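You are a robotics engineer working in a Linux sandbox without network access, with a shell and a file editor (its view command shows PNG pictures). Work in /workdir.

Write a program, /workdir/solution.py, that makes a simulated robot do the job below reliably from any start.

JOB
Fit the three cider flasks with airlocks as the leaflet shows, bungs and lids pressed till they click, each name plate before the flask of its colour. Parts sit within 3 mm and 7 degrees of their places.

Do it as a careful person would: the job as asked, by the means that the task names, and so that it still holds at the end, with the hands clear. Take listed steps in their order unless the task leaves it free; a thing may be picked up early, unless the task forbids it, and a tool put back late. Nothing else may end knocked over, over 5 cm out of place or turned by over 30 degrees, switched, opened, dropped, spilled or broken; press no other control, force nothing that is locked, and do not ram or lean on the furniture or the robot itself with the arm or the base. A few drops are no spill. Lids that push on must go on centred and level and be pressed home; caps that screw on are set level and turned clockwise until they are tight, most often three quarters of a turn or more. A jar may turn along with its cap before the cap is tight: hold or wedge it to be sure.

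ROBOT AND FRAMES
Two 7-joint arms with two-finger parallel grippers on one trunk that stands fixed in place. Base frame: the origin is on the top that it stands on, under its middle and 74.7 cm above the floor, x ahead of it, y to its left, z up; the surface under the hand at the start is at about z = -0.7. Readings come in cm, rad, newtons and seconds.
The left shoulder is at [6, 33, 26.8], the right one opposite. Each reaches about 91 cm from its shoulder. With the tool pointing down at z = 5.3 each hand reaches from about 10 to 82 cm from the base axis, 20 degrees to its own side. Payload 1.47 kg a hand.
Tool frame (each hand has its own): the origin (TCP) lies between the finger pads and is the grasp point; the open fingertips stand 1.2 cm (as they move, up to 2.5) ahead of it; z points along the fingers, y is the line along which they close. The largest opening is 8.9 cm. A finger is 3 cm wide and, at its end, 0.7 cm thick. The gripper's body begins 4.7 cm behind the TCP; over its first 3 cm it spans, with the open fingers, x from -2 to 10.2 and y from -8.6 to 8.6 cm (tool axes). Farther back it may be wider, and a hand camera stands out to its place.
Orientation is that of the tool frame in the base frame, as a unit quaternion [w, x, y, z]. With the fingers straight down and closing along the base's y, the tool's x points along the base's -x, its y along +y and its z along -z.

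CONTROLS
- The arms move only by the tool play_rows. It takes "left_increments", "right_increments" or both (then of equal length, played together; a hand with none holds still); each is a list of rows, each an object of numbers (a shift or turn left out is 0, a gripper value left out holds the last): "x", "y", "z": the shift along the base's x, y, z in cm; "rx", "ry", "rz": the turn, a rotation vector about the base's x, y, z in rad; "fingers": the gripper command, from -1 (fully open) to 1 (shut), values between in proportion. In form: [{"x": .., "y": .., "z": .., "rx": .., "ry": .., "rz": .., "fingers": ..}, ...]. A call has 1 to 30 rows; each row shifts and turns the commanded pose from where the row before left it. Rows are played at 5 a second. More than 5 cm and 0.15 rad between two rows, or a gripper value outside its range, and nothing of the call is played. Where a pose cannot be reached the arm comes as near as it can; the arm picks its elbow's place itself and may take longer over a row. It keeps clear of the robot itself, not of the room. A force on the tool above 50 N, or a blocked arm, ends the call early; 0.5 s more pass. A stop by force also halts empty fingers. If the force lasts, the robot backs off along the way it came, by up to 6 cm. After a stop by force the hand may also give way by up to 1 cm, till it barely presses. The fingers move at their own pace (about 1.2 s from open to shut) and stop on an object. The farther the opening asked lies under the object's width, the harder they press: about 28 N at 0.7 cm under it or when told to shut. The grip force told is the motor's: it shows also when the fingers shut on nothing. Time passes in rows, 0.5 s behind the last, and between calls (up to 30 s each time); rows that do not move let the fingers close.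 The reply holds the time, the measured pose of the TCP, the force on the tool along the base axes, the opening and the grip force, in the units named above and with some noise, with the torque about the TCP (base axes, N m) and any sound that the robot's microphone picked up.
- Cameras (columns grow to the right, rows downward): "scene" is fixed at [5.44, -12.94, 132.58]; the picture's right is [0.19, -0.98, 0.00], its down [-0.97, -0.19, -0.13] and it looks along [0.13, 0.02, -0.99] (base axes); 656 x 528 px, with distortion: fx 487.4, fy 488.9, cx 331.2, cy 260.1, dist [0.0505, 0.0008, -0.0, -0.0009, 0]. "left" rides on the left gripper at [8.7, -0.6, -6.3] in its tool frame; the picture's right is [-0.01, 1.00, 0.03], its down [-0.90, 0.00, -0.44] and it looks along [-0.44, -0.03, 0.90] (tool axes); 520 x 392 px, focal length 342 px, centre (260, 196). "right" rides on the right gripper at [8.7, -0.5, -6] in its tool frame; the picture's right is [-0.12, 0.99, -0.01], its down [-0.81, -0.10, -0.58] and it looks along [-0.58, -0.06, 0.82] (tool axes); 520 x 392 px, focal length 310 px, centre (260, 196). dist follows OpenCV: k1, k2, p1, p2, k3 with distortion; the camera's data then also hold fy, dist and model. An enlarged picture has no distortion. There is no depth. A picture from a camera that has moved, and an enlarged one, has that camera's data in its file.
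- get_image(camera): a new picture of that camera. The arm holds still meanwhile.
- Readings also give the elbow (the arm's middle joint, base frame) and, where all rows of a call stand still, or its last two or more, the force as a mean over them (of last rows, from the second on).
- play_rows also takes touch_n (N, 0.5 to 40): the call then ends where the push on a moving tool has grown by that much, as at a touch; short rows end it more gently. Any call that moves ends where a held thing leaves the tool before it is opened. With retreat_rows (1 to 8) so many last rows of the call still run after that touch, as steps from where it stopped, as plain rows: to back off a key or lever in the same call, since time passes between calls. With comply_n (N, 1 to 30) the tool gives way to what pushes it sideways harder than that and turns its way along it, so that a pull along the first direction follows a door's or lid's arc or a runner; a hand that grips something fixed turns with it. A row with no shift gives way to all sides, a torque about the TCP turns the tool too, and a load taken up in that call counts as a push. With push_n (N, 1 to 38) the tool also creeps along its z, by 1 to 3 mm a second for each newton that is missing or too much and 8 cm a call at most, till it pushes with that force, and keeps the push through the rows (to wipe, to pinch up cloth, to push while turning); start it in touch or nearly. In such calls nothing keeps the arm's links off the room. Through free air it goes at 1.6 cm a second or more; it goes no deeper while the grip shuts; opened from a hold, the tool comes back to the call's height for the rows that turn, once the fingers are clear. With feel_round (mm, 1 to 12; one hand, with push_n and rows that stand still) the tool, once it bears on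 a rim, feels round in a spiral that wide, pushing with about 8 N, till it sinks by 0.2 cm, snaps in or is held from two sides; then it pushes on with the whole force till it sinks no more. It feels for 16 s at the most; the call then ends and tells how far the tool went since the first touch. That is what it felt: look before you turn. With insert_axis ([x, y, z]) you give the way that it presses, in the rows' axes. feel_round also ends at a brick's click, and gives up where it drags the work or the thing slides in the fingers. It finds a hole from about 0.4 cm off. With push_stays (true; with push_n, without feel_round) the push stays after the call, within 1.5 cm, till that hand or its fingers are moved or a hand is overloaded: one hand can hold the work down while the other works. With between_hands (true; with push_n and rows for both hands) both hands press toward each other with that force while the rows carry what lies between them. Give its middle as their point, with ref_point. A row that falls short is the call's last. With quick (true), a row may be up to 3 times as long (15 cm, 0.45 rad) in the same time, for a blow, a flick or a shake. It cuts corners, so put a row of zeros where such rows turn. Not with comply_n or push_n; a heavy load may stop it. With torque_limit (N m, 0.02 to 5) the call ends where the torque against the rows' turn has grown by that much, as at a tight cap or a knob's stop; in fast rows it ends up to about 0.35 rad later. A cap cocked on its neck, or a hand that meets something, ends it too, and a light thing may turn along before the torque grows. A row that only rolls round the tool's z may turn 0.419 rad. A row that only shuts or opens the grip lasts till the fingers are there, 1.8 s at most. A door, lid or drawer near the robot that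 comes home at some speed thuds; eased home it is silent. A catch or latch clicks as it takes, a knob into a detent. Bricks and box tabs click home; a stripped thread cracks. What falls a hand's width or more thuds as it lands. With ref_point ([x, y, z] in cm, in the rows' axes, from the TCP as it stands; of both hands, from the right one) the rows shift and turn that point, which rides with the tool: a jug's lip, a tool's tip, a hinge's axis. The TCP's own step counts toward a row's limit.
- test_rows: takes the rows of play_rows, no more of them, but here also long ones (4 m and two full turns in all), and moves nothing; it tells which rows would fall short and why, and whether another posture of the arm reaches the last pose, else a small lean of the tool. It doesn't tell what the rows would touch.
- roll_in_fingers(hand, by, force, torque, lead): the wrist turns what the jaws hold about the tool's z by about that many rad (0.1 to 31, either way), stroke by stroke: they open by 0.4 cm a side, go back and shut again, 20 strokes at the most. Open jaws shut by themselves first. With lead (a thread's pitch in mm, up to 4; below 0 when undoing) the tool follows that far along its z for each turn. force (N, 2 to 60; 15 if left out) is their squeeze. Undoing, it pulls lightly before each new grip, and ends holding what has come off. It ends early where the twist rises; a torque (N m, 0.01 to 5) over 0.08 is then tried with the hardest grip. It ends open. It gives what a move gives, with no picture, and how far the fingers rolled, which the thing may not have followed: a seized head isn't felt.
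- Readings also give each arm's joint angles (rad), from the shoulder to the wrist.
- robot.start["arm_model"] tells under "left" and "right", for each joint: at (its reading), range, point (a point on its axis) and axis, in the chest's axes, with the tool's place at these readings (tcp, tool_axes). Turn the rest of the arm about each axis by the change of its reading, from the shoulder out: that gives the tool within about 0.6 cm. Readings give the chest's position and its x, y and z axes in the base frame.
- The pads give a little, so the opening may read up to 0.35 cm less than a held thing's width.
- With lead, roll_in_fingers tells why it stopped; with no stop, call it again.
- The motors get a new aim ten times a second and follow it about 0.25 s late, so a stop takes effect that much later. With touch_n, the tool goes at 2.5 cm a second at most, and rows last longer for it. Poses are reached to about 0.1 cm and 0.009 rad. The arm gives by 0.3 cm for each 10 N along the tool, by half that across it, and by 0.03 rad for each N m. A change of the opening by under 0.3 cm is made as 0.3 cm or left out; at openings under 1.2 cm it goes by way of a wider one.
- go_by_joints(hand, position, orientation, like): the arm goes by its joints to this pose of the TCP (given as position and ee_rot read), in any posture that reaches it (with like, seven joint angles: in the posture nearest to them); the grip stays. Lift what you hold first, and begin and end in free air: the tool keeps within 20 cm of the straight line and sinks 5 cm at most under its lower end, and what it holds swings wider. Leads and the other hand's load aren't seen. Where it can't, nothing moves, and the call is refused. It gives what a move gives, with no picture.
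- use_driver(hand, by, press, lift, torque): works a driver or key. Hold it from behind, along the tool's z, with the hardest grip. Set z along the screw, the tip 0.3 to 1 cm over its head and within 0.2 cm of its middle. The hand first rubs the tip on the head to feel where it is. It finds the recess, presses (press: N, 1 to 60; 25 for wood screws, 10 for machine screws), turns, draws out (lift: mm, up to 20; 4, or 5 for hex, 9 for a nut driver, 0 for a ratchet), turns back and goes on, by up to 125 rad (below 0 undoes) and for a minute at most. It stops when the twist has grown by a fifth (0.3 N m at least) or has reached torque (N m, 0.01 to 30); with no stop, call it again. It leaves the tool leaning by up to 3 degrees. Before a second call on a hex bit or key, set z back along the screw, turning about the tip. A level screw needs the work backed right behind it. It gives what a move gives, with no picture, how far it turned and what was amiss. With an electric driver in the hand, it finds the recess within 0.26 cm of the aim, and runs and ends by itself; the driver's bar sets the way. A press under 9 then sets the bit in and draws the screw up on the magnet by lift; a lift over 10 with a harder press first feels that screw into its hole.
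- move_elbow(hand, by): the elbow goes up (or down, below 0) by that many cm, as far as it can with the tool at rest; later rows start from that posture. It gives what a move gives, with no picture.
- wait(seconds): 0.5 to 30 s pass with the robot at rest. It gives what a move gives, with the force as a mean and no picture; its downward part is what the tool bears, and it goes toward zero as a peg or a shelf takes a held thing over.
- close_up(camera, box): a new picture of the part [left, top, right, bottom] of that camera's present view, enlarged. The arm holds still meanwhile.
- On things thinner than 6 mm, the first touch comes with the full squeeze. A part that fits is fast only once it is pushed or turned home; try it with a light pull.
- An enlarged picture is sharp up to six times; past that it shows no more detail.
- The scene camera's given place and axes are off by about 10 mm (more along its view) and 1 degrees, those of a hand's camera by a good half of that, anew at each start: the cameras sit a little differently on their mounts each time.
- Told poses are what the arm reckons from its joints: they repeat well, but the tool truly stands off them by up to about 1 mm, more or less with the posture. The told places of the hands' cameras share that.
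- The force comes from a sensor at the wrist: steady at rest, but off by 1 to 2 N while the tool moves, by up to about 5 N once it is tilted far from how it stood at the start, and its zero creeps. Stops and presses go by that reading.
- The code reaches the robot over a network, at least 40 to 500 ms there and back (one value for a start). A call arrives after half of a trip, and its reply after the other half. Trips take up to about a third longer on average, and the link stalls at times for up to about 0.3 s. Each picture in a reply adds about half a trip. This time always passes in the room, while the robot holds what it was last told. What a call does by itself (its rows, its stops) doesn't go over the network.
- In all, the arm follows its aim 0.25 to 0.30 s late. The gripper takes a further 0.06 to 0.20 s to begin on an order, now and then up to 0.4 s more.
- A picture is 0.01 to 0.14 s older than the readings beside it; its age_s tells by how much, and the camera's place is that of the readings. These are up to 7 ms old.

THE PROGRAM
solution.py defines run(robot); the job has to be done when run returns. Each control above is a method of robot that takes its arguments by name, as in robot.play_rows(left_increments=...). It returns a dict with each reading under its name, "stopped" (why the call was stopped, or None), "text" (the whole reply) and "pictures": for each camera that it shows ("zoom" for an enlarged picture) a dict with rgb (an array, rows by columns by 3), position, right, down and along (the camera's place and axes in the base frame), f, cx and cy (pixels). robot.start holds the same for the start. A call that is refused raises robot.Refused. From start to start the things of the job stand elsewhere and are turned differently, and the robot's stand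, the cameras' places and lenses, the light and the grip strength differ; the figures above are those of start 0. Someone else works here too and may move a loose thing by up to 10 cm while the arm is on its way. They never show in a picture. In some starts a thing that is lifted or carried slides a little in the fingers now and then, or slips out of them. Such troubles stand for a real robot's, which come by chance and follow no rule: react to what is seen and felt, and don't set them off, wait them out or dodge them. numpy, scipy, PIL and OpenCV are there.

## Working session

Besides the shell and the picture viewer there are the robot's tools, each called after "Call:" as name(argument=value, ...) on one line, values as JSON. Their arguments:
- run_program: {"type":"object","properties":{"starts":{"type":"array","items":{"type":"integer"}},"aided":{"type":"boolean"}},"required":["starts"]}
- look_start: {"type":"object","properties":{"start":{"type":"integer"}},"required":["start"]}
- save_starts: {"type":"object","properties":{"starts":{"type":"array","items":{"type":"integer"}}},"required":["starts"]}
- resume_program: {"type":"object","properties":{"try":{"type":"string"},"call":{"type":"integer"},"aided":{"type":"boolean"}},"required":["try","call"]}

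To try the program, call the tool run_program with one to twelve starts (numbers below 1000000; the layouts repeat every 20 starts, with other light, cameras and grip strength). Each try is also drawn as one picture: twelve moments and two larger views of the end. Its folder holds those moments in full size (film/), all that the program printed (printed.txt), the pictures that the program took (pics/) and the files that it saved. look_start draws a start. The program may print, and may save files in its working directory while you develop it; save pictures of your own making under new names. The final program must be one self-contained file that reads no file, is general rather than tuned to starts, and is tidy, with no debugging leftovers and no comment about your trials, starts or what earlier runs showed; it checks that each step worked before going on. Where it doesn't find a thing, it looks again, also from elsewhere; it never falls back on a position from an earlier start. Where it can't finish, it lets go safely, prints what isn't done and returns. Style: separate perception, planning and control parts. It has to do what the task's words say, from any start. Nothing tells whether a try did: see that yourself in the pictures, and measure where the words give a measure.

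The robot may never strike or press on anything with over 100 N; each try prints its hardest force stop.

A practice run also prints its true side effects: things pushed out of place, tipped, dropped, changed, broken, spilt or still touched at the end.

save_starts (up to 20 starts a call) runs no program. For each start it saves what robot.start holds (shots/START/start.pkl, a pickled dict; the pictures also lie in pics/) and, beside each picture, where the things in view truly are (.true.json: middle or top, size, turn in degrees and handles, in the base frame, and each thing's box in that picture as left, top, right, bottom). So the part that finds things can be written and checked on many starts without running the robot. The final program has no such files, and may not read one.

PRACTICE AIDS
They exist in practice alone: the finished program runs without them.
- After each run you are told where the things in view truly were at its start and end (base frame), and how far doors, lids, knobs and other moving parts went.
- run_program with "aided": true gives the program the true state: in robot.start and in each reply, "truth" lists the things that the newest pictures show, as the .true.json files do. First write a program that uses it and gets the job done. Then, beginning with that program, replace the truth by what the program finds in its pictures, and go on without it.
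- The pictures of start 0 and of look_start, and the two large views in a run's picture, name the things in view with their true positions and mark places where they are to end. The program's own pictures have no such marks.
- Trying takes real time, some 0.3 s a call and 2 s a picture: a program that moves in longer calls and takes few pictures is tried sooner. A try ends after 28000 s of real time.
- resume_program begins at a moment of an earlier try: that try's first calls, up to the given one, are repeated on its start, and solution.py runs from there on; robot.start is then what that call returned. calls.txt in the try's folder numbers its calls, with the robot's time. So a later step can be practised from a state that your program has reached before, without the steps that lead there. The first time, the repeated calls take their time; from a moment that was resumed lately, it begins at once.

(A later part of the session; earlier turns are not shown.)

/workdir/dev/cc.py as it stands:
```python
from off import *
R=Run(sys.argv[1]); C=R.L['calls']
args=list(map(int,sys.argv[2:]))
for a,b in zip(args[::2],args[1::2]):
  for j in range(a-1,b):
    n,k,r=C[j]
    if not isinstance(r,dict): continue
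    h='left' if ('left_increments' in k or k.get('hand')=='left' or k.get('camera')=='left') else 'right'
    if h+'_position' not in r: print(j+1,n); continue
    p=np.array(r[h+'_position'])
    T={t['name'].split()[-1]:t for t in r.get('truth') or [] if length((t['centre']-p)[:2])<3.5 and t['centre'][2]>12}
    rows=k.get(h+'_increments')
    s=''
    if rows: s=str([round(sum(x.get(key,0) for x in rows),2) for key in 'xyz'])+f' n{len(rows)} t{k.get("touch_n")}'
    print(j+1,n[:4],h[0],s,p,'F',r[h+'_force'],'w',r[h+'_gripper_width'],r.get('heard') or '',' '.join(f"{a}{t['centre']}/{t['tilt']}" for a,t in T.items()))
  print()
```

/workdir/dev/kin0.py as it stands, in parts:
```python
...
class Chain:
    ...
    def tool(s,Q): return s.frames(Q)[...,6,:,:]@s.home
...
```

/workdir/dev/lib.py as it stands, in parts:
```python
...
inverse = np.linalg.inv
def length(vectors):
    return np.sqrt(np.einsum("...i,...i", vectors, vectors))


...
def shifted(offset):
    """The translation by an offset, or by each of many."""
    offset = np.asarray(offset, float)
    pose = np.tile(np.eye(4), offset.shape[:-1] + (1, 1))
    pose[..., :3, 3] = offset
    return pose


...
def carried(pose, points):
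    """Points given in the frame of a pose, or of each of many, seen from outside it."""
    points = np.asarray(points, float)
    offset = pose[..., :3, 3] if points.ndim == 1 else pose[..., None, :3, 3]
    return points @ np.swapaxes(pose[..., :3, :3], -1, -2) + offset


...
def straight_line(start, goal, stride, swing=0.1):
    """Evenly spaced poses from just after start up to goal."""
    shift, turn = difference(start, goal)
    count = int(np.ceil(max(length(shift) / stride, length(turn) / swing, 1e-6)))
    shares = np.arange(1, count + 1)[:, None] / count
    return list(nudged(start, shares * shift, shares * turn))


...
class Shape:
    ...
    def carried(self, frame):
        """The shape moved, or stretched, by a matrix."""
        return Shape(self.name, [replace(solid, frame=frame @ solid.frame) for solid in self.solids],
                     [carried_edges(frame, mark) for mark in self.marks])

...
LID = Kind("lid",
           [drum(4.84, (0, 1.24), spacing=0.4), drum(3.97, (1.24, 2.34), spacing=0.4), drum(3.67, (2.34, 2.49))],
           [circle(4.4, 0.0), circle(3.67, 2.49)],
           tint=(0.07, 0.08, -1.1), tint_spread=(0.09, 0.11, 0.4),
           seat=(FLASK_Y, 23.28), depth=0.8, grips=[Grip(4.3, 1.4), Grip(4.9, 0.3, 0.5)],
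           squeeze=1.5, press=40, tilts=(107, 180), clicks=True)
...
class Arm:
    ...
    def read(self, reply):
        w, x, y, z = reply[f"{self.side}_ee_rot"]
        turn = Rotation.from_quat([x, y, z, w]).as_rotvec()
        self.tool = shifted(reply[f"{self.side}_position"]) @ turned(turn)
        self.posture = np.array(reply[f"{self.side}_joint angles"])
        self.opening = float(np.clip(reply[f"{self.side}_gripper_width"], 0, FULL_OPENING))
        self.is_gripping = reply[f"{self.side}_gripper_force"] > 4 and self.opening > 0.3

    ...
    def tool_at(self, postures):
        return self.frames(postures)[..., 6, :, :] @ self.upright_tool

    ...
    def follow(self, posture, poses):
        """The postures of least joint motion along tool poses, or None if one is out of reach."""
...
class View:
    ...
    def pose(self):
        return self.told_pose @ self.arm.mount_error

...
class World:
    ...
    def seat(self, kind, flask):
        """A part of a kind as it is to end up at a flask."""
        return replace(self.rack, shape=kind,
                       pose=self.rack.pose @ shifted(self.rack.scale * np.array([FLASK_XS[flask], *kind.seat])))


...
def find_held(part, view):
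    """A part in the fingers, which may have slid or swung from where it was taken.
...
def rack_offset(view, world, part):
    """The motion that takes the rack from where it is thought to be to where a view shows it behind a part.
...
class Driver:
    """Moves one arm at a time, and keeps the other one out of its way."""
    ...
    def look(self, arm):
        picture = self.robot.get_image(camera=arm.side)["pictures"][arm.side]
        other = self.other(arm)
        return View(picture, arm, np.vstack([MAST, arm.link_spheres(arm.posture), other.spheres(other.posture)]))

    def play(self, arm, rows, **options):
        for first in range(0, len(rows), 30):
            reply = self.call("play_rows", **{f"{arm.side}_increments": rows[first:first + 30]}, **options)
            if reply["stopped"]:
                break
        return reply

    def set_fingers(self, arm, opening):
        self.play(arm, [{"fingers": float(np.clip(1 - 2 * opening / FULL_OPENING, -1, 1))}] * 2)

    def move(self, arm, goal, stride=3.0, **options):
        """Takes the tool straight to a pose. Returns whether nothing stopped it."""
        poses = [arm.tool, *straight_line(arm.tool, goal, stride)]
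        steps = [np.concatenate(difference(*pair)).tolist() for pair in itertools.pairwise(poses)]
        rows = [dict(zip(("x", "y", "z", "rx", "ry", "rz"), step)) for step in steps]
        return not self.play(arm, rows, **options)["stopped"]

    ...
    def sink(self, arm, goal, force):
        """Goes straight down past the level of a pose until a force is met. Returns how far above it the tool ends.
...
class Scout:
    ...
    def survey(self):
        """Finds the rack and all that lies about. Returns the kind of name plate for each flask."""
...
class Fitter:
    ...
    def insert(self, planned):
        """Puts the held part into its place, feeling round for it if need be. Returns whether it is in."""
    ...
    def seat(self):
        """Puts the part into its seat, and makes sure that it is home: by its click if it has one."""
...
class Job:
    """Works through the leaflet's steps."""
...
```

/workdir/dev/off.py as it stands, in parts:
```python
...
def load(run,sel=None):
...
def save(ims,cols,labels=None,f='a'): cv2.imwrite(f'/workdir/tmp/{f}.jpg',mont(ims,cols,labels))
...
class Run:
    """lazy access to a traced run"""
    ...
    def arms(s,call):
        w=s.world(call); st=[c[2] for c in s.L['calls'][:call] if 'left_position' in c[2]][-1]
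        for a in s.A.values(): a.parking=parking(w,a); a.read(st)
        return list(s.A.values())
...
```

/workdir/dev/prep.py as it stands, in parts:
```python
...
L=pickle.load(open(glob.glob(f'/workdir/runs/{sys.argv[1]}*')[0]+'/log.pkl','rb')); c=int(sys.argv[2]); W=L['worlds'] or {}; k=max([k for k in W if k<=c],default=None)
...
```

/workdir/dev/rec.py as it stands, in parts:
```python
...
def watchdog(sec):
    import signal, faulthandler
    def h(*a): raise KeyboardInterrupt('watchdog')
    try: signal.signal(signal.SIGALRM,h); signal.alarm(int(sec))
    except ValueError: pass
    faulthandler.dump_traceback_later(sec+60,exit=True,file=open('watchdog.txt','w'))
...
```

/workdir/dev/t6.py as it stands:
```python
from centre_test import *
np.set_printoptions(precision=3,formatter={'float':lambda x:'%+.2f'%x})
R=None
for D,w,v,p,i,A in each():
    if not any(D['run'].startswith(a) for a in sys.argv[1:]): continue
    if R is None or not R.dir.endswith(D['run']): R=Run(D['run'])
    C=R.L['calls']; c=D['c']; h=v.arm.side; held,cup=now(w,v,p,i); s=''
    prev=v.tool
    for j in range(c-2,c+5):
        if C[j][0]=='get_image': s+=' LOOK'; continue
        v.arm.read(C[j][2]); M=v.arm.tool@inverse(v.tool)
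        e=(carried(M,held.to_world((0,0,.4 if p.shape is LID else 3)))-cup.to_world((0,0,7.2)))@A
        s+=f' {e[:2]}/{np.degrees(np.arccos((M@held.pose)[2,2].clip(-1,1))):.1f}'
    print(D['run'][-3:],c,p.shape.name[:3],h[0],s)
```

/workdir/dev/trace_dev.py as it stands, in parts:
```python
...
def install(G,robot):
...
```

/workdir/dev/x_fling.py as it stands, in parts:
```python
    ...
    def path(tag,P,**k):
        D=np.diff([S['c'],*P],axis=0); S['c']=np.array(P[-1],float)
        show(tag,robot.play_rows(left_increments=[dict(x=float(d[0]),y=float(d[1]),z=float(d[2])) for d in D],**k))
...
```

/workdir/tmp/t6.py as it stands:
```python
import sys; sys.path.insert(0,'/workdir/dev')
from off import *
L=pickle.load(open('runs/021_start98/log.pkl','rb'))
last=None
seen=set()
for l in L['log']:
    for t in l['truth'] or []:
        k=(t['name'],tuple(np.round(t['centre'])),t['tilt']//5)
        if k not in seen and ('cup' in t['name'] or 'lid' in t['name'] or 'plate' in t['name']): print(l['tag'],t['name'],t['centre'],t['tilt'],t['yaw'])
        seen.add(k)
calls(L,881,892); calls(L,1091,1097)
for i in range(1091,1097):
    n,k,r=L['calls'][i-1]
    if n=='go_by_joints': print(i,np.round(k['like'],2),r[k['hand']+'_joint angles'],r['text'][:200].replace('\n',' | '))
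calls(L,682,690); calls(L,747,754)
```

```bash
cd /workdir/dev
cat x_dev.py prep.py build.py; cat trace_dev.py rec.py; python - <<'E'
from off import *
np.set_printoptions(precision=3)
for run in ('033_start117','033_start118'):
  R=Run(run); C=[c for c in R.L['calls'] if isinstance(c[2],dict) and 'left_position' in c[2]]; n=0
  for a,b in zip(C,C[1:]):
    for h in ('left','right'):
      if h+'_increments' in b[1] and not b[2]['stopped']:
        arm=R.A[h]; arm.read(a[2]); q0=arm.posture; T0=arm.tool_at(q0); arm.read(b[2]); q1=arm.posture; T1=arm.tool_at(q1)
        if T1[2,3]>22 and 2<T0[2,3]-T1[2,3]<8:
            Q=arm.follow(q0,straight_line(T0,T1,.5)); n+=1
            if n%4==0 and Q is not None: print(h[0],q0.round(2),'dq',q1-q0,'miss',q1-Q[-1])
E
```

```text
_run = run
def run(robot):
    import sys; sys.path.insert(0,'/workdir/dev')
    from rec import Rec, watchdog
    import trace_dev
    watchdog(2700); robot=Rec(robot); trace_dev.install(globals(),robot)
    try: _run(robot)
    finally: robot.save()
"""python dev/prep.py RUN CALL [N]: prepares a resume with the logged world; it stops after N more parts are fitted"""
import sys,glob,pickle
L=pickle.load(open(glob.glob(f'/workdir/runs/{sys.argv[1]}*')[0]+'/log.pkl','rb')); c=int(sys.argv[2]); W=L['worlds'] or {}; k=max([k for k in W if k<=c],default=None)
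pickle.dump(dict(start=L['start'],call=c,world=W.get(k),more=int((sys.argv+[99])[3])),open('/workdir/tmp/resume.pkl','wb')); print('world from call',k)
import glob,sys
src=''.join(open(f).read() for f in sorted(glob.glob('/workdir/src/*.py'))).rstrip()+'\n'
open('/workdir/dev/lib.py','w').write(src)
if len(sys.argv)>1:
    extra=''.join('\n\n'+open(f).read() for f in sys.argv[1:] if f!='final')
    open('/workdir/solution.py','w').write(src+extra)
compile(src,'lib','exec'); print(src.count('\n'),'lines')
"""prints what the program does; G = the program's globals"""
import numpy as np, time, functools, pickle
def install(G,robot):
    np.set_printoptions(suppress=True,precision=2,linewidth=200)
    Thing,Visit,diff=G['Thing'],G['Visit'],G['difference']
    def fmt(x):
        if isinstance(x,Thing): return f'{x.shape.name}@{x.middle}/{np.degrees(np.arccos(np.clip(x.pose[2,2],-1,1))):.0f}'
        if isinstance(x,G['Arm']): return x.side[0]
        if isinstance(x,Visit): return f'goal{x.goal[:3,3]}'
        if isinstance(x,G['Transfer']): return f"{x.pick.arm.side} {fmt(x.part)} w{x.grasp.width:.1f} tilt {np.degrees(np.arccos(-x.pick.goal[2,2].clip(-1,1))):.0f}->{np.degrees(np.arccos(-x.place.goal[2,2].clip(-1,1))):.0f} seat {bool(x.seat)} q{x.pick.goal_posture} q{x.place.goal_posture}"
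        if isinstance(x,G['Shape']): return x.name
        if isinstance(x,np.ndarray): return str(x[:3,3] if x.shape==(4,4) else x)
        if isinstance(x,float): return f'{x:.2f}'
        if isinstance(x,dict): return '{'+', '.join(f'{fmt(k)}:{fmt(v)}' for k,v in x.items())+'}'
        if isinstance(x,(list,tuple)): return '['+' '.join(filter(None,map(fmt,x)))+']'
        return str(x) if isinstance(x,(bool,int,str,np.bool_,type(None))) else ''
    def stamp(): return f'{len(robot.calls):4d} {robot.last["t"]:4.0f}'
    def wrap(owner,name,show=None):
        f=owner[name] if isinstance(owner,dict) else getattr(owner,name)
        def g(*a,**k):
            t=time.process_time(); r=f(*a,**k); t=time.process_time()-t
            print(stamp(),name,show(r,*a,**k) if show else fmt(r),f'({t:.0f}s)' if t>2 else '',flush=True); return r
        owner.__setitem__(name,g) if isinstance(owner,dict) else setattr(owner,name,g)
    def truth(th):
        T=robot.log[-1].get('truth') or []
        T=[t for t in T if t['name'].endswith(th.shape.name)]
        if not T: return ''
        t=min(T,key=lambda t:np.linalg.norm(t['centre']-th.middle)); return f" err{th.middle-t['centre']}/{t['tilt']}"
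    def dump(w,arms):
        s=lambda t:(t.shape.name,t.pose,t.scale)
        robot.worlds[len(robot.calls)]=dict(rack=s(w.rack),loose=[s(t) for t in w.loose],fitted=[(k.name,i) for k,i in w.fitted],mount={a.side:a.mount_error for a in arms})
    robot.worlds={}
    wrap(G,'find_rack'); wrap(G,'match_plates'); wrap(G,'calibrate',lambda r,l,V,s,**k:f'{r.pose[:3,3]} {r.scale:.3f} {G["support"](r,V,s):.2f}')
    wrap(G,'take_stock',lambda r,w,V:f'views {len(V)} missing {[(s.name,w.missing(s)) for s in G["KINDS"]+G["FURNITURE"] if w.missing(s)]} doubt {fmt(r)}')
    wrap(G,'next_transfer',lambda r,w,arms,seat:(dump(w,arms),f'======== {fmt(r)}')[1])
    wrap(G,'follow_up',lambda r,w,v,p:f'{fmt(p)}{truth(p)} share {G["share_shown"](p,[v],w.screens()):.2f} like {G["likeness"](p,[v],w):.2f} losses {fmt(w.losses)}')
    wrap(G,'find_held',lambda r,p,v:f'moved {(r.middle-p.middle)@v.tool[:3,:3]} {np.degrees(np.linalg.norm(diff(p.pose,r.pose)[1])):.1f}deg{truth(r)}')
    wrap(G,'find_standing',lambda r,p,v,w:f'moved {(r.middle-p.middle)@p.pose[:3,:3]}{truth(r)}')
    wrap(G,'rack_offset',lambda r,v,w,s:f'{G["carried"](r,s.middle)-s.middle}')
    wrap(G,'find_seated',lambda r,s,v,w:f'{r and r.middle-s.middle}{r and fmt(r).split("]")[1]}{r and truth(r)}')
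    wrap(G['Scout'],'look_at',lambda r,s,t,*a:f'{t} {[(v.arm.side,v.eye) for v in r]}')
    wrap(G['Driver'],'sink',lambda r,d,a,g,f:f'{f} -> {r:.2f} side {(a.tool-g)[:2,3]} clicks {d.clicks}')
    wrap(G['Driver'],'set_fingers',lambda r,d,a,o:f'{o:.2f} -> {a.opening:.2f} {robot.last[a.side+"_gripper_force"]}')
    for n in ('insert','insert_edge_on','press_home'): wrap(G['Fitter'],n,lambda r,f,*a:f'{fmt(r)} clicks {f.driver.clicks}')
    wrap(G,'has_stayed',lambda r,p,v,w:f'{r}')
    if robot.resumed and robot.resumed['world']:
        D=robot.resumed['world']; SH={s.name:s for s in [G['RACK']]+G['FURNITURE']+G['KINDS']}; mk=lambda t:Thing(SH[t[0]],t[1],t[2])
        def survey(s):
            w=s.world; w.rack=mk(D['rack']); w.loose=[mk(t) for t in D['loose']]
            w.fixtures=[Thing(G['ARM_FOOT'],G['shifted'](a.shoulder*(1,1,0))) for a in s.arms]+[Thing(G['MAST_FOOT'],np.eye(4)),Thing(G['WALL'],w.rack.pose)]
            for n,i in D['fitted']: w.fitted[SH[n],i]=w.seat(SH[n],i)
            for a in s.arms: a.mount_error=D['mount'][a.side]; a.parking=G['parking'](w,a)
            return G['PLATES']
        G['Scout'].survey=survey; fill=G['Job'].fill
        G['Job'].fill=lambda j,*a:fill(j,*a) if len(j.world.fitted)<len(D['fitted'])+robot.resumed['more'] else None
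import pickle, time, numpy as np, cv2
def watchdog(sec):
    import signal, faulthandler
    def h(*a): raise KeyboardInterrupt('watchdog')
    try: signal.signal(signal.SIGALRM,h); signal.alarm(int(sec))
    except ValueError: pass
    faulthandler.dump_traceback_later(sec+60,exit=True,file=open('watchdog.txt','w'))
class Rec:
    """records every call and reply"""
    def __init__(s,r):
        s.r=r; s.start=r.start; s.Refused=r.Refused; s.calls=[]; s.last=r.start; s.log=[]; s.wall=0; s.t0=time.time(); s.resumed=None
        if r.start.get('t',1)>0.5:
            s.resumed=R=pickle.load(open('/workdir/tmp/resume.pkl','rb')); s.calls=[('old',{},'')]*R['call']
            s.start={**R['start'],**s.wait(seconds=0.5)}; s.start['pictures']={c:s.get_image(camera=c)['pictures'][c] for c in('left','right')}
    def __getattr__(s,n):
        def f(**k):
            t=time.time()
            try: r=getattr(s.r,n)(**k)
            except s.Refused as e:
                print('  # refused',n,e); s.calls.append((n,k,str(e))); raise
            finally: s.wall+=time.time()-t
            s.calls.append((n,k,r))
            if 'left_position' in r: s.last=r
            if n=='go_by_joints':
                q=np.array(r[k['hand']+'_joint angles'])
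                if abs(q-k['like']).max()>0.12 or r['stopped']: print('  # joints off',len(s.calls),k['hand'],np.round(k['like'],2),q.round(2),r['stopped'])
            if n=='play_rows' and r['stopped'] and 'as was asked' not in r['stopped']: print('  # stop',len(s.calls),r['stopped'][:150])
            if r.get('heard'): print('  # heard',len(s.calls),r['heard'])
            for p in (r.get('pictures') or {}).values():
                s.log.append(dict(cam=k['camera'],tag=f'c{len(s.calls)}',pic=p,state={a:b for a,b in s.last.items() if a not in('pictures','text')},truth=r.get('truth')))
            return r
        return f
    def save(s):
        print(f'  # calls {len(s.calls)} pics {len(s.log)} sim {s.last["t"]:.0f} robot wall {s.wall:.0f} own {time.time()-s.t0-s.wall:.0f}')
        pickle.dump(dict(start=s.start,log=s.log,calls=s.calls,worlds=s.__dict__.get('worlds')),open('log.pkl','wb'))
l [ 0.73  0.03  0.27  1.64 -0.01  1.47 -1.19] dq [-0.007 -0.014  0.002  0.204  0.006 -0.201 -0.003] miss [-0.004  0.     0.004 -0.    -0.    -0.     0.   ]
l [ 1.14  0.04 -0.16  1.57  0.    1.53 -0.16] dq [-0.007 -0.017  0.015  0.197 -0.003 -0.177  0.011] miss [-0.011  0.     0.011 -0.    -0.    -0.     0.   ]
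l [ 1.05  0.5   0.03  1.   -0.02  1.64  2.3 ] dq [-0.003 -0.052  0.002  0.221  0.001 -0.171  0.   ] miss [-0.001  0.     0.001 -0.    -0.    -0.     0.   ]
r [ 0.06 -0.58 -0.01  2.22 -0.01  1.5  -0.11] dq [ 0.002 -0.017 -0.003  0.149 -0.001 -0.135 -0.009] miss [-0.  0.  0. -0.  0. -0. -0.]
r [-0.05 -0.29  0.1   1.95 -0.    1.74 -0.12] dq [ 0.004 -0.072 -0.007  0.268  0.003 -0.199 -0.003] miss [ 0.003  0.    -0.003 -0.    -0.001 -0.     0.001]
r [ 0.65 -0.35 -0.01  2.21 -0.    1.28  1.81] dq [-0.011  0.042  0.011  0.158  0.003 -0.201 -0.003] miss [-0.012  0.     0.011 -0.     0.004 -0.    -0.003]
l [ 1.03  0.71  0.05  0.77 -0.03  1.66  0.15] dq [-0.01  -0.072  0.007  0.284  0.003 -0.205  0.002] miss [-0.002  0.     0.004  0.    -0.002 -0.     0.001]
r [-0.04 -0.49 -0.    2.24  0.    1.38  0.08] dq [-0.002  0.016  0.002  0.152 -0.002 -0.159  0.007] miss [-0.  0.  0. -0.  0. -0. -0.]
r [ 0.61 -0.35  0.01  2.17  0.02  1.32 -0.04] dq [-0.004  0.016  0.009  0.115 -0.007 -0.133  0.006] miss [-0.004  0.     0.003 -0.     0.001 -0.    -0.001]
r [ 0.61 -0.34  0.02  2.02  0.01  1.46 -1.34] dq [-0.001 -0.009  0.004  0.222  0.    -0.22   0.   ] miss [-0.002  0.     0.002 -0.     0.001 -0.    -0.001]
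```

```bash
cd /workdir; cat > dev/x_drop.py <<'E'
def run(robot):
    import sys,io,contextlib; sys.path.insert(0,'/workdir/dev')
    from rec import Rec, watchdog
    import trace_dev
    watchdog(900); robot=Rec(robot); G=dict(globals()); G['Driver']=type('D',(Driver,),{}); trace_dev.install(G,robot)
    np.set_printoptions(formatter={'float':lambda x:'%+.2f'%x})
    job=Job(robot); job.scout.survey(); d,w=job.driver,job.world; arm=d.arms[0]
    i=min(range(3),key=lambda i:length(w.seat(LID,i).middle-arm.tool[:3,3])); seat=w.seat(LID,i)
    T=lambda:{t['name'].split()[-1]:t for t in robot.last.get('truth') or [] if length((t['centre']-seat.middle)[:2])<3.5 and t['centre'][2]>12}
    def show(): return ' '.join(f"{k}{np.round(np.subtract(T()[k]['centre'],(35,10.2,0)),1).tolist()[:2+(k=='lid')]}/{T()[k]['tilt']}" for k in ('bell','lid','cup') if k in T()).replace(',','').replace('0.0','0')
    d.move(arm,shifted(.6*Z)@arm.tool); d.look(arm); d.play(arm,[{}])
    arm.load=replace(seat,pose=inverse(arm.tool)@shifted(T()['lid']['centre']-seat.middle)@seat.pose)
    def aim():
        view=d.look(arm); held=find_held(replace(arm.load,pose=view.tool@arm.load.pose),view); arm.load=replace(held,pose=inverse(view.tool)@held.pose)
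        return rack_offset(view,w,held)@seat.pose@inverse(arm.load.pose)
    def centre(goal):
        for n in range(14):
            e=carried(goal,arm.load.pose[:3,3])-carried(arm.tool,arm.load.pose[:3,3])
            if length(e[:2])<.02+.002*n and abs(e[2])<.1: break
            d.play(arm,[dict(zip('xyz',(.5*e+.04*(-1)**(n//2)*Z).tolist()))])
        return n,-e
    def sweep(goal):
        d.move(arm,shifted(1.05*Z)@goal,.5); a=np.arange(14)*np.pi/6; r=.92
        P=np.array([(0,0),(r/2,0),*np.c_[r*np.cos(a),r*np.sin(a)],(r/2,0),(0,0)]); d.play(arm,[dict(x=float(x),y=float(y)) for x,y in np.diff(P,axis=0)])
    try:
        goal=aim()
        for o in TRIALS:
            g=shifted((*o,H))@goal; d.move(arm,g,.4); n,e=centre(g); print(o,n,e,show(),end=' -> ')
            load,arm.load=arm.load,None; op=arm.opening; d.set_fingers(arm,op+.8); print(show(),end=' -> ')
            d.move(arm,shifted(.13*Z)@goal,.4); d.set_fingers(arm,op-1.3); arm.load=load; print(show(),arm.opening,flush=True)
            d.move(arm,shifted(1.05*Z)@goal,.4)
            b=T().get('bell')
            if not b or length(np.subtract(b['centre'],T()['cup']['centre'])[:2])>.15: sweep(goal)
            d.move(arm,shifted(2.4*Z)@goal,.5); goal=aim()
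    finally: robot.save()
H=.6
TRIALS=[(0,0),(0,0),(.06,0),(0,0),(-.06,0),(0,0),(0,.06),(0,0),(0,-.06),(0,0),(.12,0),(-.12,0),(0,.12),(0,-.12),(0,0)]
E
python dev/prep.py 028_start113 473; python dev/build.py dev/x_drop.py
```

```text
world from call 459
2438 lines
```

Call:
resume_program(try="028_start113", call=473, aided=true)

```text
start 113: the program crashed; ended at 831 s after 98 calls; force stops 0; side effects: the hand isn't clear of tf bell; picture: runs/036_start113/film.png
truly, at the start (base frame, cm): airlock cup middle [36.1, 51.3, 3.8], turned 108.0 degrees; airlock bell middle [28.9, -30.7, 1.6], turned -175.0 degrees; red name plate middle [33.9, -17.9, 2.7], turned 96.0 degrees; airlock cup middle [51.7, 58.1, 3.8], turned 65.0 degrees; airlock bell middle [17.7, 68.7, 1.6], turned 80.0 degrees; yellow name plate middle [34.7, -26.1, 2.7], turned -84.0 degrees; airlock cup middle [47.7, 68.8, 3.8], turned -50.0 degrees; airlock bell middle [49.2, 26.3, 1.6], turned -25.0 degrees; green name plate middle [33.1, -9.8, 2.7], turned -84.0 degrees; rubber bung middle [49.8, 8.4, 1.3], turned -134.0 degrees; airlock lid middle [40.2, 59.0, 1.0], turned -90.0 degrees; rubber bung middle [47.6, -9.1, 1.3], turned -79.0 degrees; airlock lid middle [46.9, -23.3, 1.0], turned 109.0 degrees; rubber bung middle [41.0, 66.8, 1.3], turned 124.0 degrees; airlock lid middle [58.4, 42.6, 1.0], turned 172.0 degrees; airlock rest middle [27.8, 57.8, 1.2], turned -93.0 degrees
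truly, at the end (base frame, cm): airlock cup middle [35.0, 10.2, 21.3], turned 41.0 degrees; airlock bell middle [35.1, 10.1, 23.8], turned -146.0 degrees; red name plate middle [22.8, 35.6, 2.6], turned 95.0 degrees; airlock cup middle [33.1, 36.3, 21.3], turned 39.0 degrees; airlock bell middle [33.9, 23.3, 23.8], turned -12.0 degrees; yellow name plate middle [23.8, 22.5, 2.6], turned -86.0 degrees; airlock cup middle [34.0, 23.3, 21.3], turned -104.0 degrees; green name plate middle [24.7, 9.5, 2.6], turned -86.0 degrees; rubber bung middle [33.1, 36.4, 18.3], turned -100.0 degrees; airlock lid middle [33.2, 54.8, 1.0], turned -47.0 degrees; rubber bung middle [35.0, 10.2, 18.3], turned -78.0 degrees; airlock lid middle [35.0, 10.2, 25.5], turned 108.0 degrees; rubber bung middle [34.1, 23.3, 18.3], turned 49.0 degrees; airlock lid middle [33.1, 36.3, 25.4], turned 155.0 degrees; slotted block middle [33.9, -17.9, 0.5], turned -84.0 degrees
(0, 0) 10 [-0.01 -0.01 +0.09] bell[0 0.1]/0 lid[0 0 26.2]/0 cup[0 0]/0 -> bell[0 0.1]/0 lid[0 0 25.5]/0 cup[0 0]/0 -> bell[0 0.2]/0 lid[0 0 25.5]/0 cup[0 0]/0 4.55
(0, 0) 12 [-0.04 -0.01 -0.05] bell[0 0]/0 lid[0 0 26.0]/1 cup[0 0]/0 -> bell[0 0]/0 lid[0 0 25.5]/0 cup[0 0]/0 -> bell[0 0]/0 lid[0 0 25.5]/0 cup[0 0]/0 4.45
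(0.06, 0) 2 [-0.02 -0.02 +0.10] bell[0 0]/0 lid[0.1 0 26.2]/0 cup[0 0]/0 -> bell[0.1 0]/0 lid[0 0 25.5]/0 cup[0 0]/0 -> bell[0.1 0]/0 lid[0 0 25.5]/0 cup[0 0]/0 4.39
(0, 0) 0 [+0.01 +0.00 -0.01] bell[0.1 0]/0 lid[0.1 0 26.1]/0 cup[0 0]/0 -> bell[0.1 0]/0 lid[0 0 25.5]/0 cup[0 0]/0 -> bell[0.1 0]/0 lid[0 0 25.5]/0 cup[0 0]/0 4.32
(-0.06, 0) 2 [-0.01 +0.00 +0.03] bell[0.1 0]/0 lid[0 0 26.1]/0 cup[0 0]/0 -> bell[0.1 0]/0 lid[0 0 25.5]/0 cup[0 0]/0 -> bell[0.1 0]/0 lid[0 0 25.5]/0 cup[0 0]/0 4.09
(0, 0) 1 [+0.01 +0.02 +0.04] bell[0.1 0]/0 lid[0 0 26.1]/0 cup[0 0]/0 -> bell[0.1 0]/0 lid[0 0 25.5]/0 cup[0 0]/0 -> bell[0.1 0]/0 lid[0 0 25.5]/0 cup[0 0]/0 4.03
(0, 0.06) 13 [-0.01 -0.05 -0.02] bell[0.1 0]/0 lid[0 0.1 26.1]/0 cup[0 0]/0 -> bell[0.1 0]/0 lid[0 0 25.5]/0 cup[0 0]/0 -> bell[0.1 0.1]/0 lid[0.1 0 25.5]/0 cup[0.1 0]/0 4.09
  # stop 570 stopped in row 3 (left hand): the held thing left the tool; the commanded pose is now the measured one
  # calls 571 pics 10 sim 831 robot wall 144 own 1
Traceback (most recent call last):
  File "solution.py", line 2471, in run
    d.move(arm,shifted(1.05*Z)@goal,.4)
    ~~~~~~^^^^^^^^^^^^^^^^^^^^^^^^^^^^^
  File "solution.py", line 1946, in move
    return not self.play(arm, rows, **options)["stopped"]
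               ~~~~~~~~~^^^^^^^^^^^^^^^^^^^^^^
  File "solution.py", line 1933, in play
    reply = self.call("play_rows", **{f"{arm.side}_increments": rows[first:first + 30]}, **options)
  File "solution.py", line 1923, in call
    raise Setback(f"the {lost.shape.name} has left the fingers")
<run_path>.Setback: the lid has left the fingers
```

```bash
cd /workdir; cat runs/036_start113/printed.txt | head -30
```

```text
(0, 0) 10 [-0.01 -0.01 +0.09] bell[0 0.1]/0 lid[0 0 26.2]/0 cup[0 0]/0 -> bell[0 0.1]/0 lid[0 0 25.5]/0 cup[0 0]/0 -> bell[0 0.2]/0 lid[0 0 25.5]/0 cup[0 0]/0 4.55
(0, 0) 12 [-0.04 -0.01 -0.05] bell[0 0]/0 lid[0 0 26.0]/1 cup[0 0]/0 -> bell[0 0]/0 lid[0 0 25.5]/0 cup[0 0]/0 -> bell[0 0]/0 lid[0 0 25.5]/0 cup[0 0]/0 4.45
(0.06, 0) 2 [-0.02 -0.02 +0.10] bell[0 0]/0 lid[0.1 0 26.2]/0 cup[0 0]/0 -> bell[0.1 0]/0 lid[0 0 25.5]/0 cup[0 0]/0 -> bell[0.1 0]/0 lid[0 0 25.5]/0 cup[0 0]/0 4.39
(0, 0) 0 [+0.01 +0.00 -0.01] bell[0.1 0]/0 lid[0.1 0 26.1]/0 cup[0 0]/0 -> bell[0.1 0]/0 lid[0 0 25.5]/0 cup[0 0]/0 -> bell[0.1 0]/0 lid[0 0 25.5]/0 cup[0 0]/0 4.32
(-0.06, 0) 2 [-0.01 +0.00 +0.03] bell[0.1 0]/0 lid[0 0 26.1]/0 cup[0 0]/0 -> bell[0.1 0]/0 lid[0 0 25.5]/0 cup[0 0]/0 -> bell[0.1 0]/0 lid[0 0 25.5]/0 cup[0 0]/0 4.09
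(0, 0) 1 [+0.01 +0.02 +0.04] bell[0.1 0]/0 lid[0 0 26.1]/0 cup[0 0]/0 -> bell[0.1 0]/0 lid[0 0 25.5]/0 cup[0 0]/0 -> bell[0.1 0]/0 lid[0 0 25.5]/0 cup[0 0]/0 4.03
(0, 0.06) 13 [-0.01 -0.05 -0.02] bell[0.1 0]/0 lid[0 0.1 26.1]/0 cup[0 0]/0 -> bell[0.1 0]/0 lid[0 0 25.5]/0 cup[0 0]/0 -> bell[0.1 0.1]/0 lid[0.1 0 25.5]/0 cup[0.1 0]/0 4.09
  # stop 570 stopped in row 3 (left hand): the held thing left the tool; the commanded pose is now the measured one
  # calls 571 pics 10 sim 831 robot wall 144 own 1
Traceback (most recent call last):
  File "solution.py", line 2471, in run
    d.move(arm,shifted(1.05*Z)@goal,.4)
    ~~~~~~^^^^^^^^^^^^^^^^^^^^^^^^^^^^^
  File "solution.py", line 1946, in move
    return not self.play(arm, rows, **options)["stopped"]
               ~~~~~~~~~^^^^^^^^^^^^^^^^^^^^^^
  File "solution.py", line 1933, in play
    reply = self.call("play_rows", **{f"{arm.side}_increments": rows[first:first + 30]}, **options)
  File "solution.py", line 1923, in call
    raise Setback(f"the {lost.shape.name} has left the fingers")
<run_path>.Setback: the lid has left the fingers
```

```bash
cd /workdir
python - <<'E'
s=open('dev/x_drop.py').read()
s=s.replace("d.move(arm,shifted(.13*Z)@goal,.4); d.set_fingers(arm,op-1.3)","d.move(arm,shifted(.05*Z)@goal,.4); d.set_fingers(arm,3.0)")
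s=s.replace("    finally: robot.save()","""        g=shifted((0,0,H))@goal; d.move(arm,g,.4); n,e=centre(g); print(n,e,show(),end=' -> '); arm.load=None; d.set_fingers(arm,5.2); print(show())
        d.move(arm,shifted((.15,.1,2.6))@goal); d.set_fingers(arm,1.5); print(show()); d.sink(arm,shifted(Z)@goal,4); print(show(),arm.tool[:3,3]); d.sink(arm,arm.tool,40); print(show(),arm.tool[:3,3]); d.move(arm,shifted(3*Z)@arm.tool); print(show())
    finally: robot.save()""")
s=s[:s.index('TRIALS=[(0,0)')]+"TRIALS=[(.12,0),(-.12,0),(0,.12),(0,-.12),(.09,.09),(-.09,-.09)]\n"
open('dev/x_drop.py','w').write(s)
E
python dev/prep.py 028_start113 473; python dev/build.py dev/x_drop.py
```

```text
world from call 459
2438 lines
```

Call:
resume_program(try="028_start113", call=473, aided=true)

```text
start 113: the program ran to its end; ended at 843 s after 98 calls; force stops 0; side effects: none; picture: runs/037_start113/film.png
truly, at the start (base frame, cm): airlock cup middle [36.1, 51.3, 3.8], turned 108.0 degrees; airlock bell middle [28.9, -30.7, 1.6], turned -175.0 degrees; red name plate middle [33.9, -17.9, 2.7], turned 96.0 degrees; airlock cup middle [51.7, 58.1, 3.8], turned 65.0 degrees; airlock bell middle [17.7, 68.7, 1.6], turned 80.0 degrees; yellow name plate middle [34.7, -26.1, 2.7], turned -84.0 degrees; airlock cup middle [47.7, 68.8, 3.8], turned -50.0 degrees; airlock bell middle [49.2, 26.3, 1.6], turned -25.0 degrees; green name plate middle [33.1, -9.8, 2.7], turned -84.0 degrees; rubber bung middle [49.8, 8.4, 1.3], turned -134.0 degrees; airlock lid middle [40.2, 59.0, 1.0], turned -90.0 degrees; rubber bung middle [47.6, -9.1, 1.3], turned -79.0 degrees; airlock lid middle [46.9, -23.3, 1.0], turned 109.0 degrees; rubber bung middle [41.0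, 66.8, 1.3], turned 124.0 degrees; airlock lid middle [58.4, 42.6, 1.0], turned 172.0 degrees; airlock rest middle [27.8, 57.8, 1.2], turned -93.0 degrees
truly, at the end (base frame, cm): airlock cup middle [35.1, 10.2, 21.3], turned 39.0 degrees; airlock bell middle [35.1, 10.2, 23.8], turned -145.0 degrees; red name plate middle [22.8, 35.6, 2.6], turned 95.0 degrees; airlock cup middle [33.1, 36.3, 21.3], turned 39.0 degrees; airlock bell middle [33.9, 23.3, 23.8], turned -12.0 degrees; yellow name plate middle [23.8, 22.5, 2.6], turned -86.0 degrees; airlock cup middle [34.0, 23.3, 21.3], turned -104.0 degrees; green name plate middle [24.7, 9.5, 2.6], turned -86.0 degrees; rubber bung middle [33.1, 36.4, 18.3], turned -100.0 degrees; airlock lid middle [33.2, 54.8, 1.0], turned -47.0 degrees; rubber bung middle [35.0, 10.2, 18.3], turned -78.0 degrees; airlock lid middle [35.1, 10.2, 25.4], turned 139.0 degrees; rubber bung middle [34.1, 23.3, 18.3], turned 49.0 degrees; airlock lid middle [33.1, 36.3, 25.4], turned 155.0 degrees; slotted block middle [33.9, -17.9, 0.5], turned -84.0 degrees
(0.12, 0) 0 [+0.00 -0.01 +0.05] bell[0 0.1]/0 lid[0.1 0 26.1]/0 cup[0 0]/0 -> bell[0.2 0.2]/0 lid[0.1 0 25.5]/0 cup[0 0]/0 -> bell[0.2 0.2]/0 lid[0 0 25.5]/0 cup[0 0]/0 4.61
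(-0.12, 0) 3 [+0.01 +0.00 +0.01] bell[0 0]/0 lid[-0.1 0 26.1]/0 cup[0 0]/0 -> bell[-0.1 0]/0 lid[0 0 25.5]/0 cup[0 0]/0 -> bell[-0.1 0]/0 lid[0 0 25.5]/0 cup[0 0]/0 4.64
(0, 0.12) 5 [-0.01 -0.01 +0.04] bell[-0.1 0.1]/1 lid[0.1 0.1 25.5]/0 cup[0 0.1]/1 -> bell[-0.2 0]/0 lid[0 0.1 25.5]/0 cup[0 0]/0 -> bell[-0.2 0]/0 lid[0.1 0 25.5]/0 cup[0 0]/0 4.48
(0, -0.12) 6 [-0.00 -0.03 +0.08] bell[0 0.1]/0 lid[0 -0.1 26.1]/0 cup[0 0]/0 -> bell[0 0.1]/0 lid[0 0 25.5]/0 cup[0 0]/0 -> bell[0 0.1]/0 lid[0 0.1 25.5]/0 cup[0 0]/0 4.48
(0.09, 0.09) 9 [+0.01 +0.01 -0.01] bell[0.3 0.2]/10 lid[0.2 0.2 26.1]/0 cup[0.1 0]/0 -> bell[0.1 0]/17 lid[0 0 25.6]/3 cup[0 0]/0 -> bell[0.1 0.1]/15 lid[0 0 25.6]/3 cup[0 0]/0 4.55
(-0.09, -0.09) 0 [+0.01 +0.00 +0.02] bell[0.1 0.1]/0 lid[0 0 26.1]/3 cup[0 0]/0 -> bell[0.1 0.1]/0 lid[0.1 0 25.5]/0 cup[0 0]/0 -> bell[0.1 0.1]/0 lid[0.1 0 25.5]/0 cup[0 0]/0 4.48
11 [+0.03 +0.02 +0.03] bell[0.1 0]/0 lid[0.1 0.1 26.1]/0 cup[0 0]/0 -> bell[0.1 0]/0 lid[0 0 25.5]/0 cup[0 0]/0
bell[0.1 0]/0 lid[0 0 25.5]/0 cup[0 0]/0
bell[0.1 0]/0 lid[0 0 25.5]/0 cup[0 0]/0 [+35.41 +10.42 +29.32]
  # heard 570 snap
bell[0.1 0]/0 lid[0.1 0 25.4]/0 cup[0.1 0]/0 [+35.47 +10.31 +29.18]
bell[0.1 0]/0 lid[0.1 0 25.4]/0 cup[0.1 0]/0
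  # calls 571 pics 10 sim 843 robot wall 170 own 1
```

```bash
cd /workdir/dev; python cc.py 037_start113 490 560 | sed 's/bung.*//; s/, / /g' | cut -c1-190 | head -80
```

```text
490 play l [-0.09 0.05 -1.75] n5 tNone [35.02 10.17 28.69] F [0.1 1.1 -0.4] w 4.61  cup[35.0 10.2 21.3]/0 bell[35.0 10.2 23.8]/0 
491 play l [-0.01 0.03 0.02] n1 tNone [35.02 10.27 28.68] F [0.1 0.6 -0.4] w 4.61  cup[35.0 10.2 21.3]/0 bell[35.0 10.2 23.8]/0 
492 play l [-0.0 -0.01 0.03] n1 tNone [34.99 10.24 28.76] F [0.3 0.7 -0.2] w 4.61  cup[35.0 10.2 21.3]/0 bell[35.0 10.2 23.8]/0 
493 play l [0.01 -0.0 -0.09] n1 tNone [35.02 10.24 28.67] F [0.2 0.8 -0.2] w 4.61  cup[35.0 10.2 21.3]/0 bell[35.0 10.2 23.8]/0 
494 play l [0 0 0] n2 tNone [35.01 10.24 28.67] F [0.2 0.8 -0.1] w 5.4  cup[35.0 10.2 21.3]/0 bell[34.9 10.2 23.8]/0 
495 play l [0.11 0.0 -0.56] n2 tNone [35.09 10.29 28.07] F [0.3 0.6 -0.3] w 5.4  cup[35.0 10.2 21.3]/0 bell[34.9 10.2 23.8]/0 
496 play l [0 0 0] n2 tNone [35.08 10.3  28.06] F [0.4 0.6 -0.1] w 4.64  cup[35.0 10.2 21.3]/0 bell[34.9 10.2 23.8]/0 
497 play l [0.04 -0.06 1.05] n3 tNone [35.12 10.24 29.09] F [0.2 0.5 -0.3] w 4.64  cup[35.0 10.2 21.3]/0 bell[34.9 10.2 23.8]/0 
498 play l [0.0 0.0 1.37] n3 tNone [35.13 10.23 30.5 ] F [0.1 0.6 -0.2] w 4.64  cup[35.0 10.2 21.3]/0 bell[34.9 10.2 23.8]/0 
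499 get_image
500 play l [0.01 0.17 -1.89] n5 tNone [35.13 10.33 28.61] F [0.3 0.4 0.0] w 4.64  cup[35.0 10.2 21.3]/0 bell[34.9 10.2 23.8]/0 
501 play l [-0.0 0.02 0.04] n1 tNone [35.13 10.32 28.63] F [0.2 0.4 0.0] w 4.64  cup[35.0 10.2 21.3]/0 bell[34.9 10.2 23.8]/0 
502 play l [-0.0 0.03 0.03] n1 tNone [35.2  10.46 28.72] F [0.1 0.2 0.1] w 4.64  cup[35.0 10.2 21.3]/1 bell[34.9 10.3 23.8]/1 
503 play l [-0.04 -0.04 -0.1] n1 tNone [35.11 10.32 28.66] F [0.1 -0.3 1.5] w 4.12  cup[35.0 10.2 21.2]/0 bell[34.9 10.3 23.8]/0 
504 play l [0.0 0.03 -0.07] n1 tNone [35.11 10.32 28.65] F [0.0 -0.7 1.9] w 4.12  cup[35.0 10.2 21.2]/0 bell[34.8 10.2 23.8]/0 
505 play l [0.0 0.04 0.02] n1 tNone [35.11 10.4  28.65] F [-0.2 -1.8 2.8] w 4.12  cup[35.0 10.3 21.3]/1 bell[34.9 10.3 23.8]/1 
506 play l [0 0 0] n2 tNone [35.14 10.44 28.51] F [0.3 0.6 0.1] w 4.91  cup[35.0 10.2 21.3]/0 bell[34.8 10.2 23.8]/0 
507 play l [0.0 -0.16 -0.45] n2 tNone [35.17 10.25 28.11] F [0.5 0.2 0.2] w 4.91  cup[35.0 10.2 21.3]/0 bell[34.8 10.2 23.8]/0 
508 play l [0 0 0] n2 tNone [35.12 10.25 28.11] F [0.2 0.4 -0.2] w 4.48  cup[35.0 10.2 21.3]/0 bell[34.8 10.2 23.8]/0 
509 play l [0.02 0.03 0.95] n3 tNone [35.18 10.32 29.07] F [0.3 0.6 -0.1] w 4.48  cup[35.0 10.2 21.3]/0 bell[34.8 10.2 23.8]/0 
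510 play l [-0.04 -0.04 -0.01] n1 tNone [35.1  10.25 29.05] F [0.3 0.6 0.0] w 4.48  cup[35.0 10.2 21.3]/0 bell[34.8 10.2 23.8]/0 
511 play l [0.0 0.0 0] n17 tNone [35.14 10.24 29.06] F [0.3 0.7 0.0] w 4.48  cup[35.0 10.2 21.3]/0 bell[35.0 10.2 23.8]/0 
512 play l [0.0 0.04 1.35] n3 tNone [35.11 10.27 30.39] F [0.2 0.7 -0.3] w 4.48  cup[35.0 10.2 21.3]/0 bell[35.0 10.2 23.8]/0 
513 get_image
514 play l [-0.0 -0.11 -1.71] n5 tNone [35.11 10.26 28.69] F [0.2 0.7 0.0] w 4.48  cup[35.0 10.2 21.3]/0 bell[35.0 10.2 23.8]/0 
515 play l [0.0 -0.05 0.03] n1 tNone [35.07 10.12 28.68] F [0.3 0.6 -0.1] w 4.48  cup[35.0 10.2 21.2]/0 bell[35.0 10.3 23.8]/0 
516 play l [0.02 0.02 0.04] n1 tNone [35.17 10.16 28.79] F [0.2 0.6 -0.1] w 4.48  cup[35.0 10.2 21.3]/0 bell[35.0 10.3 23.8]/0 
517 play l [-0.03 0.0 -0.1] n1 tNone [35.08 10.13 28.64] F [0.3 0.6 0.0] w 4.48  cup[35.0 10.2 21.3]/0 bell[35.0 10.3 23.8]/0 
518 play l [0.02 0.02 -0.02] n1 tNone [35.08 10.14 28.63] F [0.3 0.7 0.1] w 4.48  cup[35.0 10.2 21.3]/0 bell[35.0 10.3 23.8]/0 
519 play l [0.02 0.01 0.06] n1 tNone [35.19 10.2  28.63] F [0.2 0.7 0.1] w 4.48  cup[35.0 10.2 21.3]/0 bell[35.0 10.3 23.8]/0 
520 play l [-0.04 -0.02 0.06] n1 tNone [35.11 10.14 28.76] F [0.2 0.7 -0.1] w 4.48  cup[35.0 10.2 21.3]/0 bell[35.0 10.3 23.8]/0 
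521 play l [0 0 0] n2 tNone [35.12 10.16 28.75] F [0.2 0.6 -0.2] w 5.27  cup[35.0 10.2 21.3]/0 bell[35.0 10.3 23.8]/0 
522 play l [-0.01 0.12 -0.62] n2 tNone [35.11 10.34 28.11] F [0.2 0.6 0.1] w 5.27  cup[35.0 10.2 21.3]/0 bell[35.0 10.3 23.8]/0 
523 play l [0 0 0] n2 tNone [35.08 10.3  28.13] F [0.3 0.5 0.1] w 4.48  cup[35.0 10.2 21.3]/0 bell[35.0 10.3 23.8]/0 
524 play l [0.03 -0.02 1.0] n3 tNone [35.06 10.28 29.13] F [0.3 0.6 -0.5] w 4.48  cup[35.0 10.2 21.3]/0 bell[35.0 10.3 23.8]/0 
525 play l [0.05 -0.0 1.35] n3 tNone [35.19 10.25 30.5 ] F [0.3 0.6 -0.1] w 4.48  cup[35.0 10.2 21.3]/0 bell[35.0 10.3 23.8]/0 
526 get_image
527 play l [-0.0 0.11 -1.82] n5 tNone [35.14 10.32 28.69] F [0.2 0.8 0.0] w 4.48  cup[35.0 10.2 21.3]/0 bell[35.0 10.3 23.8]/0 
528 play l [0.02 0.02 0.04] n1 tNone [35.23 10.39 28.7 ] F [-0.2 0.4 0.4] w 4.48  cup[35.1 10.2 21.3]/1 bell[35.2 10.4 23.8]/1 
529 play l [-0.03 -0.01 0.03] n1 tNone [35.23 10.39 28.69] F [-0.2 0.5 0.5] w 4.48  cup[35.1 10.2 21.3]/1 bell[35.4 10.5 23.8]/8 
530 play l [-0.03 -0.01 -0.04] n1 tNone [35.13 10.33 28.67] F [0.2 0.6 0.1] w 4.48  cup[35.0 10.2 21.3]/0 bell[35.4 10.5 23.8]/5 
531 play l [0.03 0.02 -0.03] n1 tNone [35.13 10.34 28.68] F [0.1 0.6 0.1] w 4.48  cup[35.0 10.2 21.3]/0 bell[35.4 10.5 23.8]/5 
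532 play l [0.02 0.01 0.04] n1 tNone [35.23 10.38 28.7 ] F [-0.1 0.3 0.3] w 4.48  cup[35.1 10.2 21.3]/1 bell[35.4 10.5 23.8]/8 
533 play l [-0.03 -0.01 0.03] n1 tNone [35.22 10.38 28.69] F [-0.1 0.4 0.3] w 4.48  cup[35.1 10.2 21.3]/1 bell[35.3 10.4 23.8]/11 
534 play l [-0.02 -0.01 -0.04] n1 tNone [35.12 10.31 28.68] F [0.2 0.5 -0.2] w 4.48  cup[35.0 10.2 21.3]/0 bell[35.3 10.5 23.8]/6 
535 play l [0.03 0.03 -0.04] n1 tNone [35.15 10.45 28.7 ] F [0.1 0.0 0.5] w 4.48  cup[35.1 10.3 21.3]/1 bell[35.4 10.5 23.8]/9 
536 play l [0.01 -0.04 0.03] n1 tNone [35.19 10.37 28.67] F [-0.1 0.3 0.2] w 4.48  cup[35.1 10.2 21.3]/0 bell[35.3 10.4 23.8]/10 
537 play l [0 0 0] n2 tNone [35.19 10.37 28.67] F [0.1 0.6 0.0] w 5.27  cup[35.0 10.2 21.3]/0 bell[35.1 10.2 23.8]/17 
538 play l [-0.09 -0.1 -0.54] n2 tNone [35.05 10.26 28.16] F [0.6 0.3 -0.1] w 5.27  cup[35.0 10.2 21.3]/0 bell[35.1 10.2 23.8]/17 
539 play l [0 0 0] n2 tNone [35.06 10.28 28.13] F [0.5 0.6 0.0] w 4.55  cup[35.0 10.2 21.3]/0 bell[35.1 10.3 23.8]/15 
540 play l [0.04 -0.01 1.0] n3 tNone [35.07 10.23 29.16] F [0.3 0.5 -0.3] w 4.55  cup[35.0 10.2 21.3]/0 bell[35.4 10.5 23.8]/5 
541 play l [0.03 0.04 -0.03] n1 tNone [35.17 10.27 29.14] F [0.3 0.5 -0.2] w 4.55  cup[35.0 10.2 21.3]/0 bell[35.4 10.5 23.8]/5 
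542 play l [0.0 0.0 0] n17 tNone [35.14 10.32 29.09] F [0.3 0.5 -0.2] w 4.55  cup[35.0 10.2 21.3]/0 bell[35.1 10.3 23.8]/0 
543 play l [-0.04 -0.05 1.39] n3 tNone [35.11 10.29 30.47] F [0.0 0.7 -0.3] w 4.55  cup[35.0 10.2 21.3]/0 bell[35.1 10.3 23.8]/0 
544 get_image
545 play l [-0.02 -0.04 -1.89] n5 tNone [35.11 10.25 28.6 ] F [0.2 0.6 0.0] w 4.55  cup[35.0 10.2 21.3]/0 bell[35.1 10.3 23.8]/0 
546 play l [0 0 0] n2 tNone [35.11 10.25 28.6 ] F [0.3 0.6 0.1] w 5.36  cup[35.0 10.2 21.3]/0 bell[35.1 10.3 23.8]/0 
547 play l [0.07 0.09 -0.57] n2 tNone [35.19 10.3  28.  ] F [0.2 0.5 -0.2] w 5.36  cup[35.0 10.2 21.3]/0 bell[35.1 10.3 23.8]/0 
548 play l [0 0 0] n2 tNone [35.23 10.27 28.14] F [0.1 0.4 2.3] w 4.48  cup[35.0 10.2 21.3]/0 bell[35.1 10.3 23.8]/0 
549 play l [-0.05 0.07 0.89] n3 tNone [35.06 10.39 28.96] F [0.2 0.5 -0.3] w 4.48  cup[35.0 10.2 21.3]/0 bell[35.1 10.4 23.8]/0 
550 play l [0.12 -0.05 0.07] n1 tNone [35.24 10.32 28.95] F [0.3 0.3 -0.1] w 4.48  cup[35.0 10.2 21.3]/0 bell[35.1 10.4 23.8]/0 
551 play l [0.0 0.0 0] n17 tNone [35.25 10.27 28.98] F [0.3 0.6 -0.4] w 4.48  cup[35.0 10.2 21.3]/0 bell[35.1 10.2 23.8]/0 
552 play l [-0.07 0.07 1.4] n3 tNone [35.2  10.37 30.37] F [0.2 0.6 -0.2] w 4.48  cup[35.0 10.2 21.3]/0 bell[35.1 10.2 23.8]/0 
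553 get_image
554 play l [-0.0 -0.03 -1.66] n5 tNone [35.15 10.35 28.78] F [0.1 0.5 -0.1] w 4.48  cup[35.0 10.2 21.3]/0 bell[35.1 10.2 23.8]/0 
555 play l [0.02 0.0 0.0] n1 tNone [35.14 10.33 28.76] F [0.0 0.5 -0.2] w 4.48  cup[35.0 10.2 21.3]/0 bell[35.1 10.2 23.8]/0 
556 play l [0.03 0.01 0.01] n1 tNone [35.14 10.33 28.77] F [0.1 0.5 -0.1] w 4.48  cup[35.0 10.2 21.3]/0 bell[35.1 10.2 23.8]/0 
557 play l [0.03 0.01 -0.07] n1 tNone [35.23 10.39 28.67] F [-0.1 0.4 -0.1] w 4.48  cup[35.0 10.2 21.3]/0 bell[35.1 10.2 23.8]/0 
558 play l [-0.02 -0.02 -0.02] n1 tNone [35.23 10.38 28.67] F [-0.1 0.4 0.0] w 4.48  cup[35.0 10.2 21.3]/0 bell[35.1 10.2 23.8]/0 
559 play l [-0.02 -0.01 0.06] n1 tNone [35.13 10.31 28.76] F [0.1 0.6 -0.1] w 4.48  cup[35.0 10.2 21.3]/0 bell[35.1 10.2 23.8]/0 
560 play l [0.03 0.02 0.01] n1 tNone [35.21 10.38 28.78] F [0.0 0.5 -0.1] w 4.48  cup[35.0 10.2 21.3]/0 bell[35.1 10.2 23.8]/0 
```

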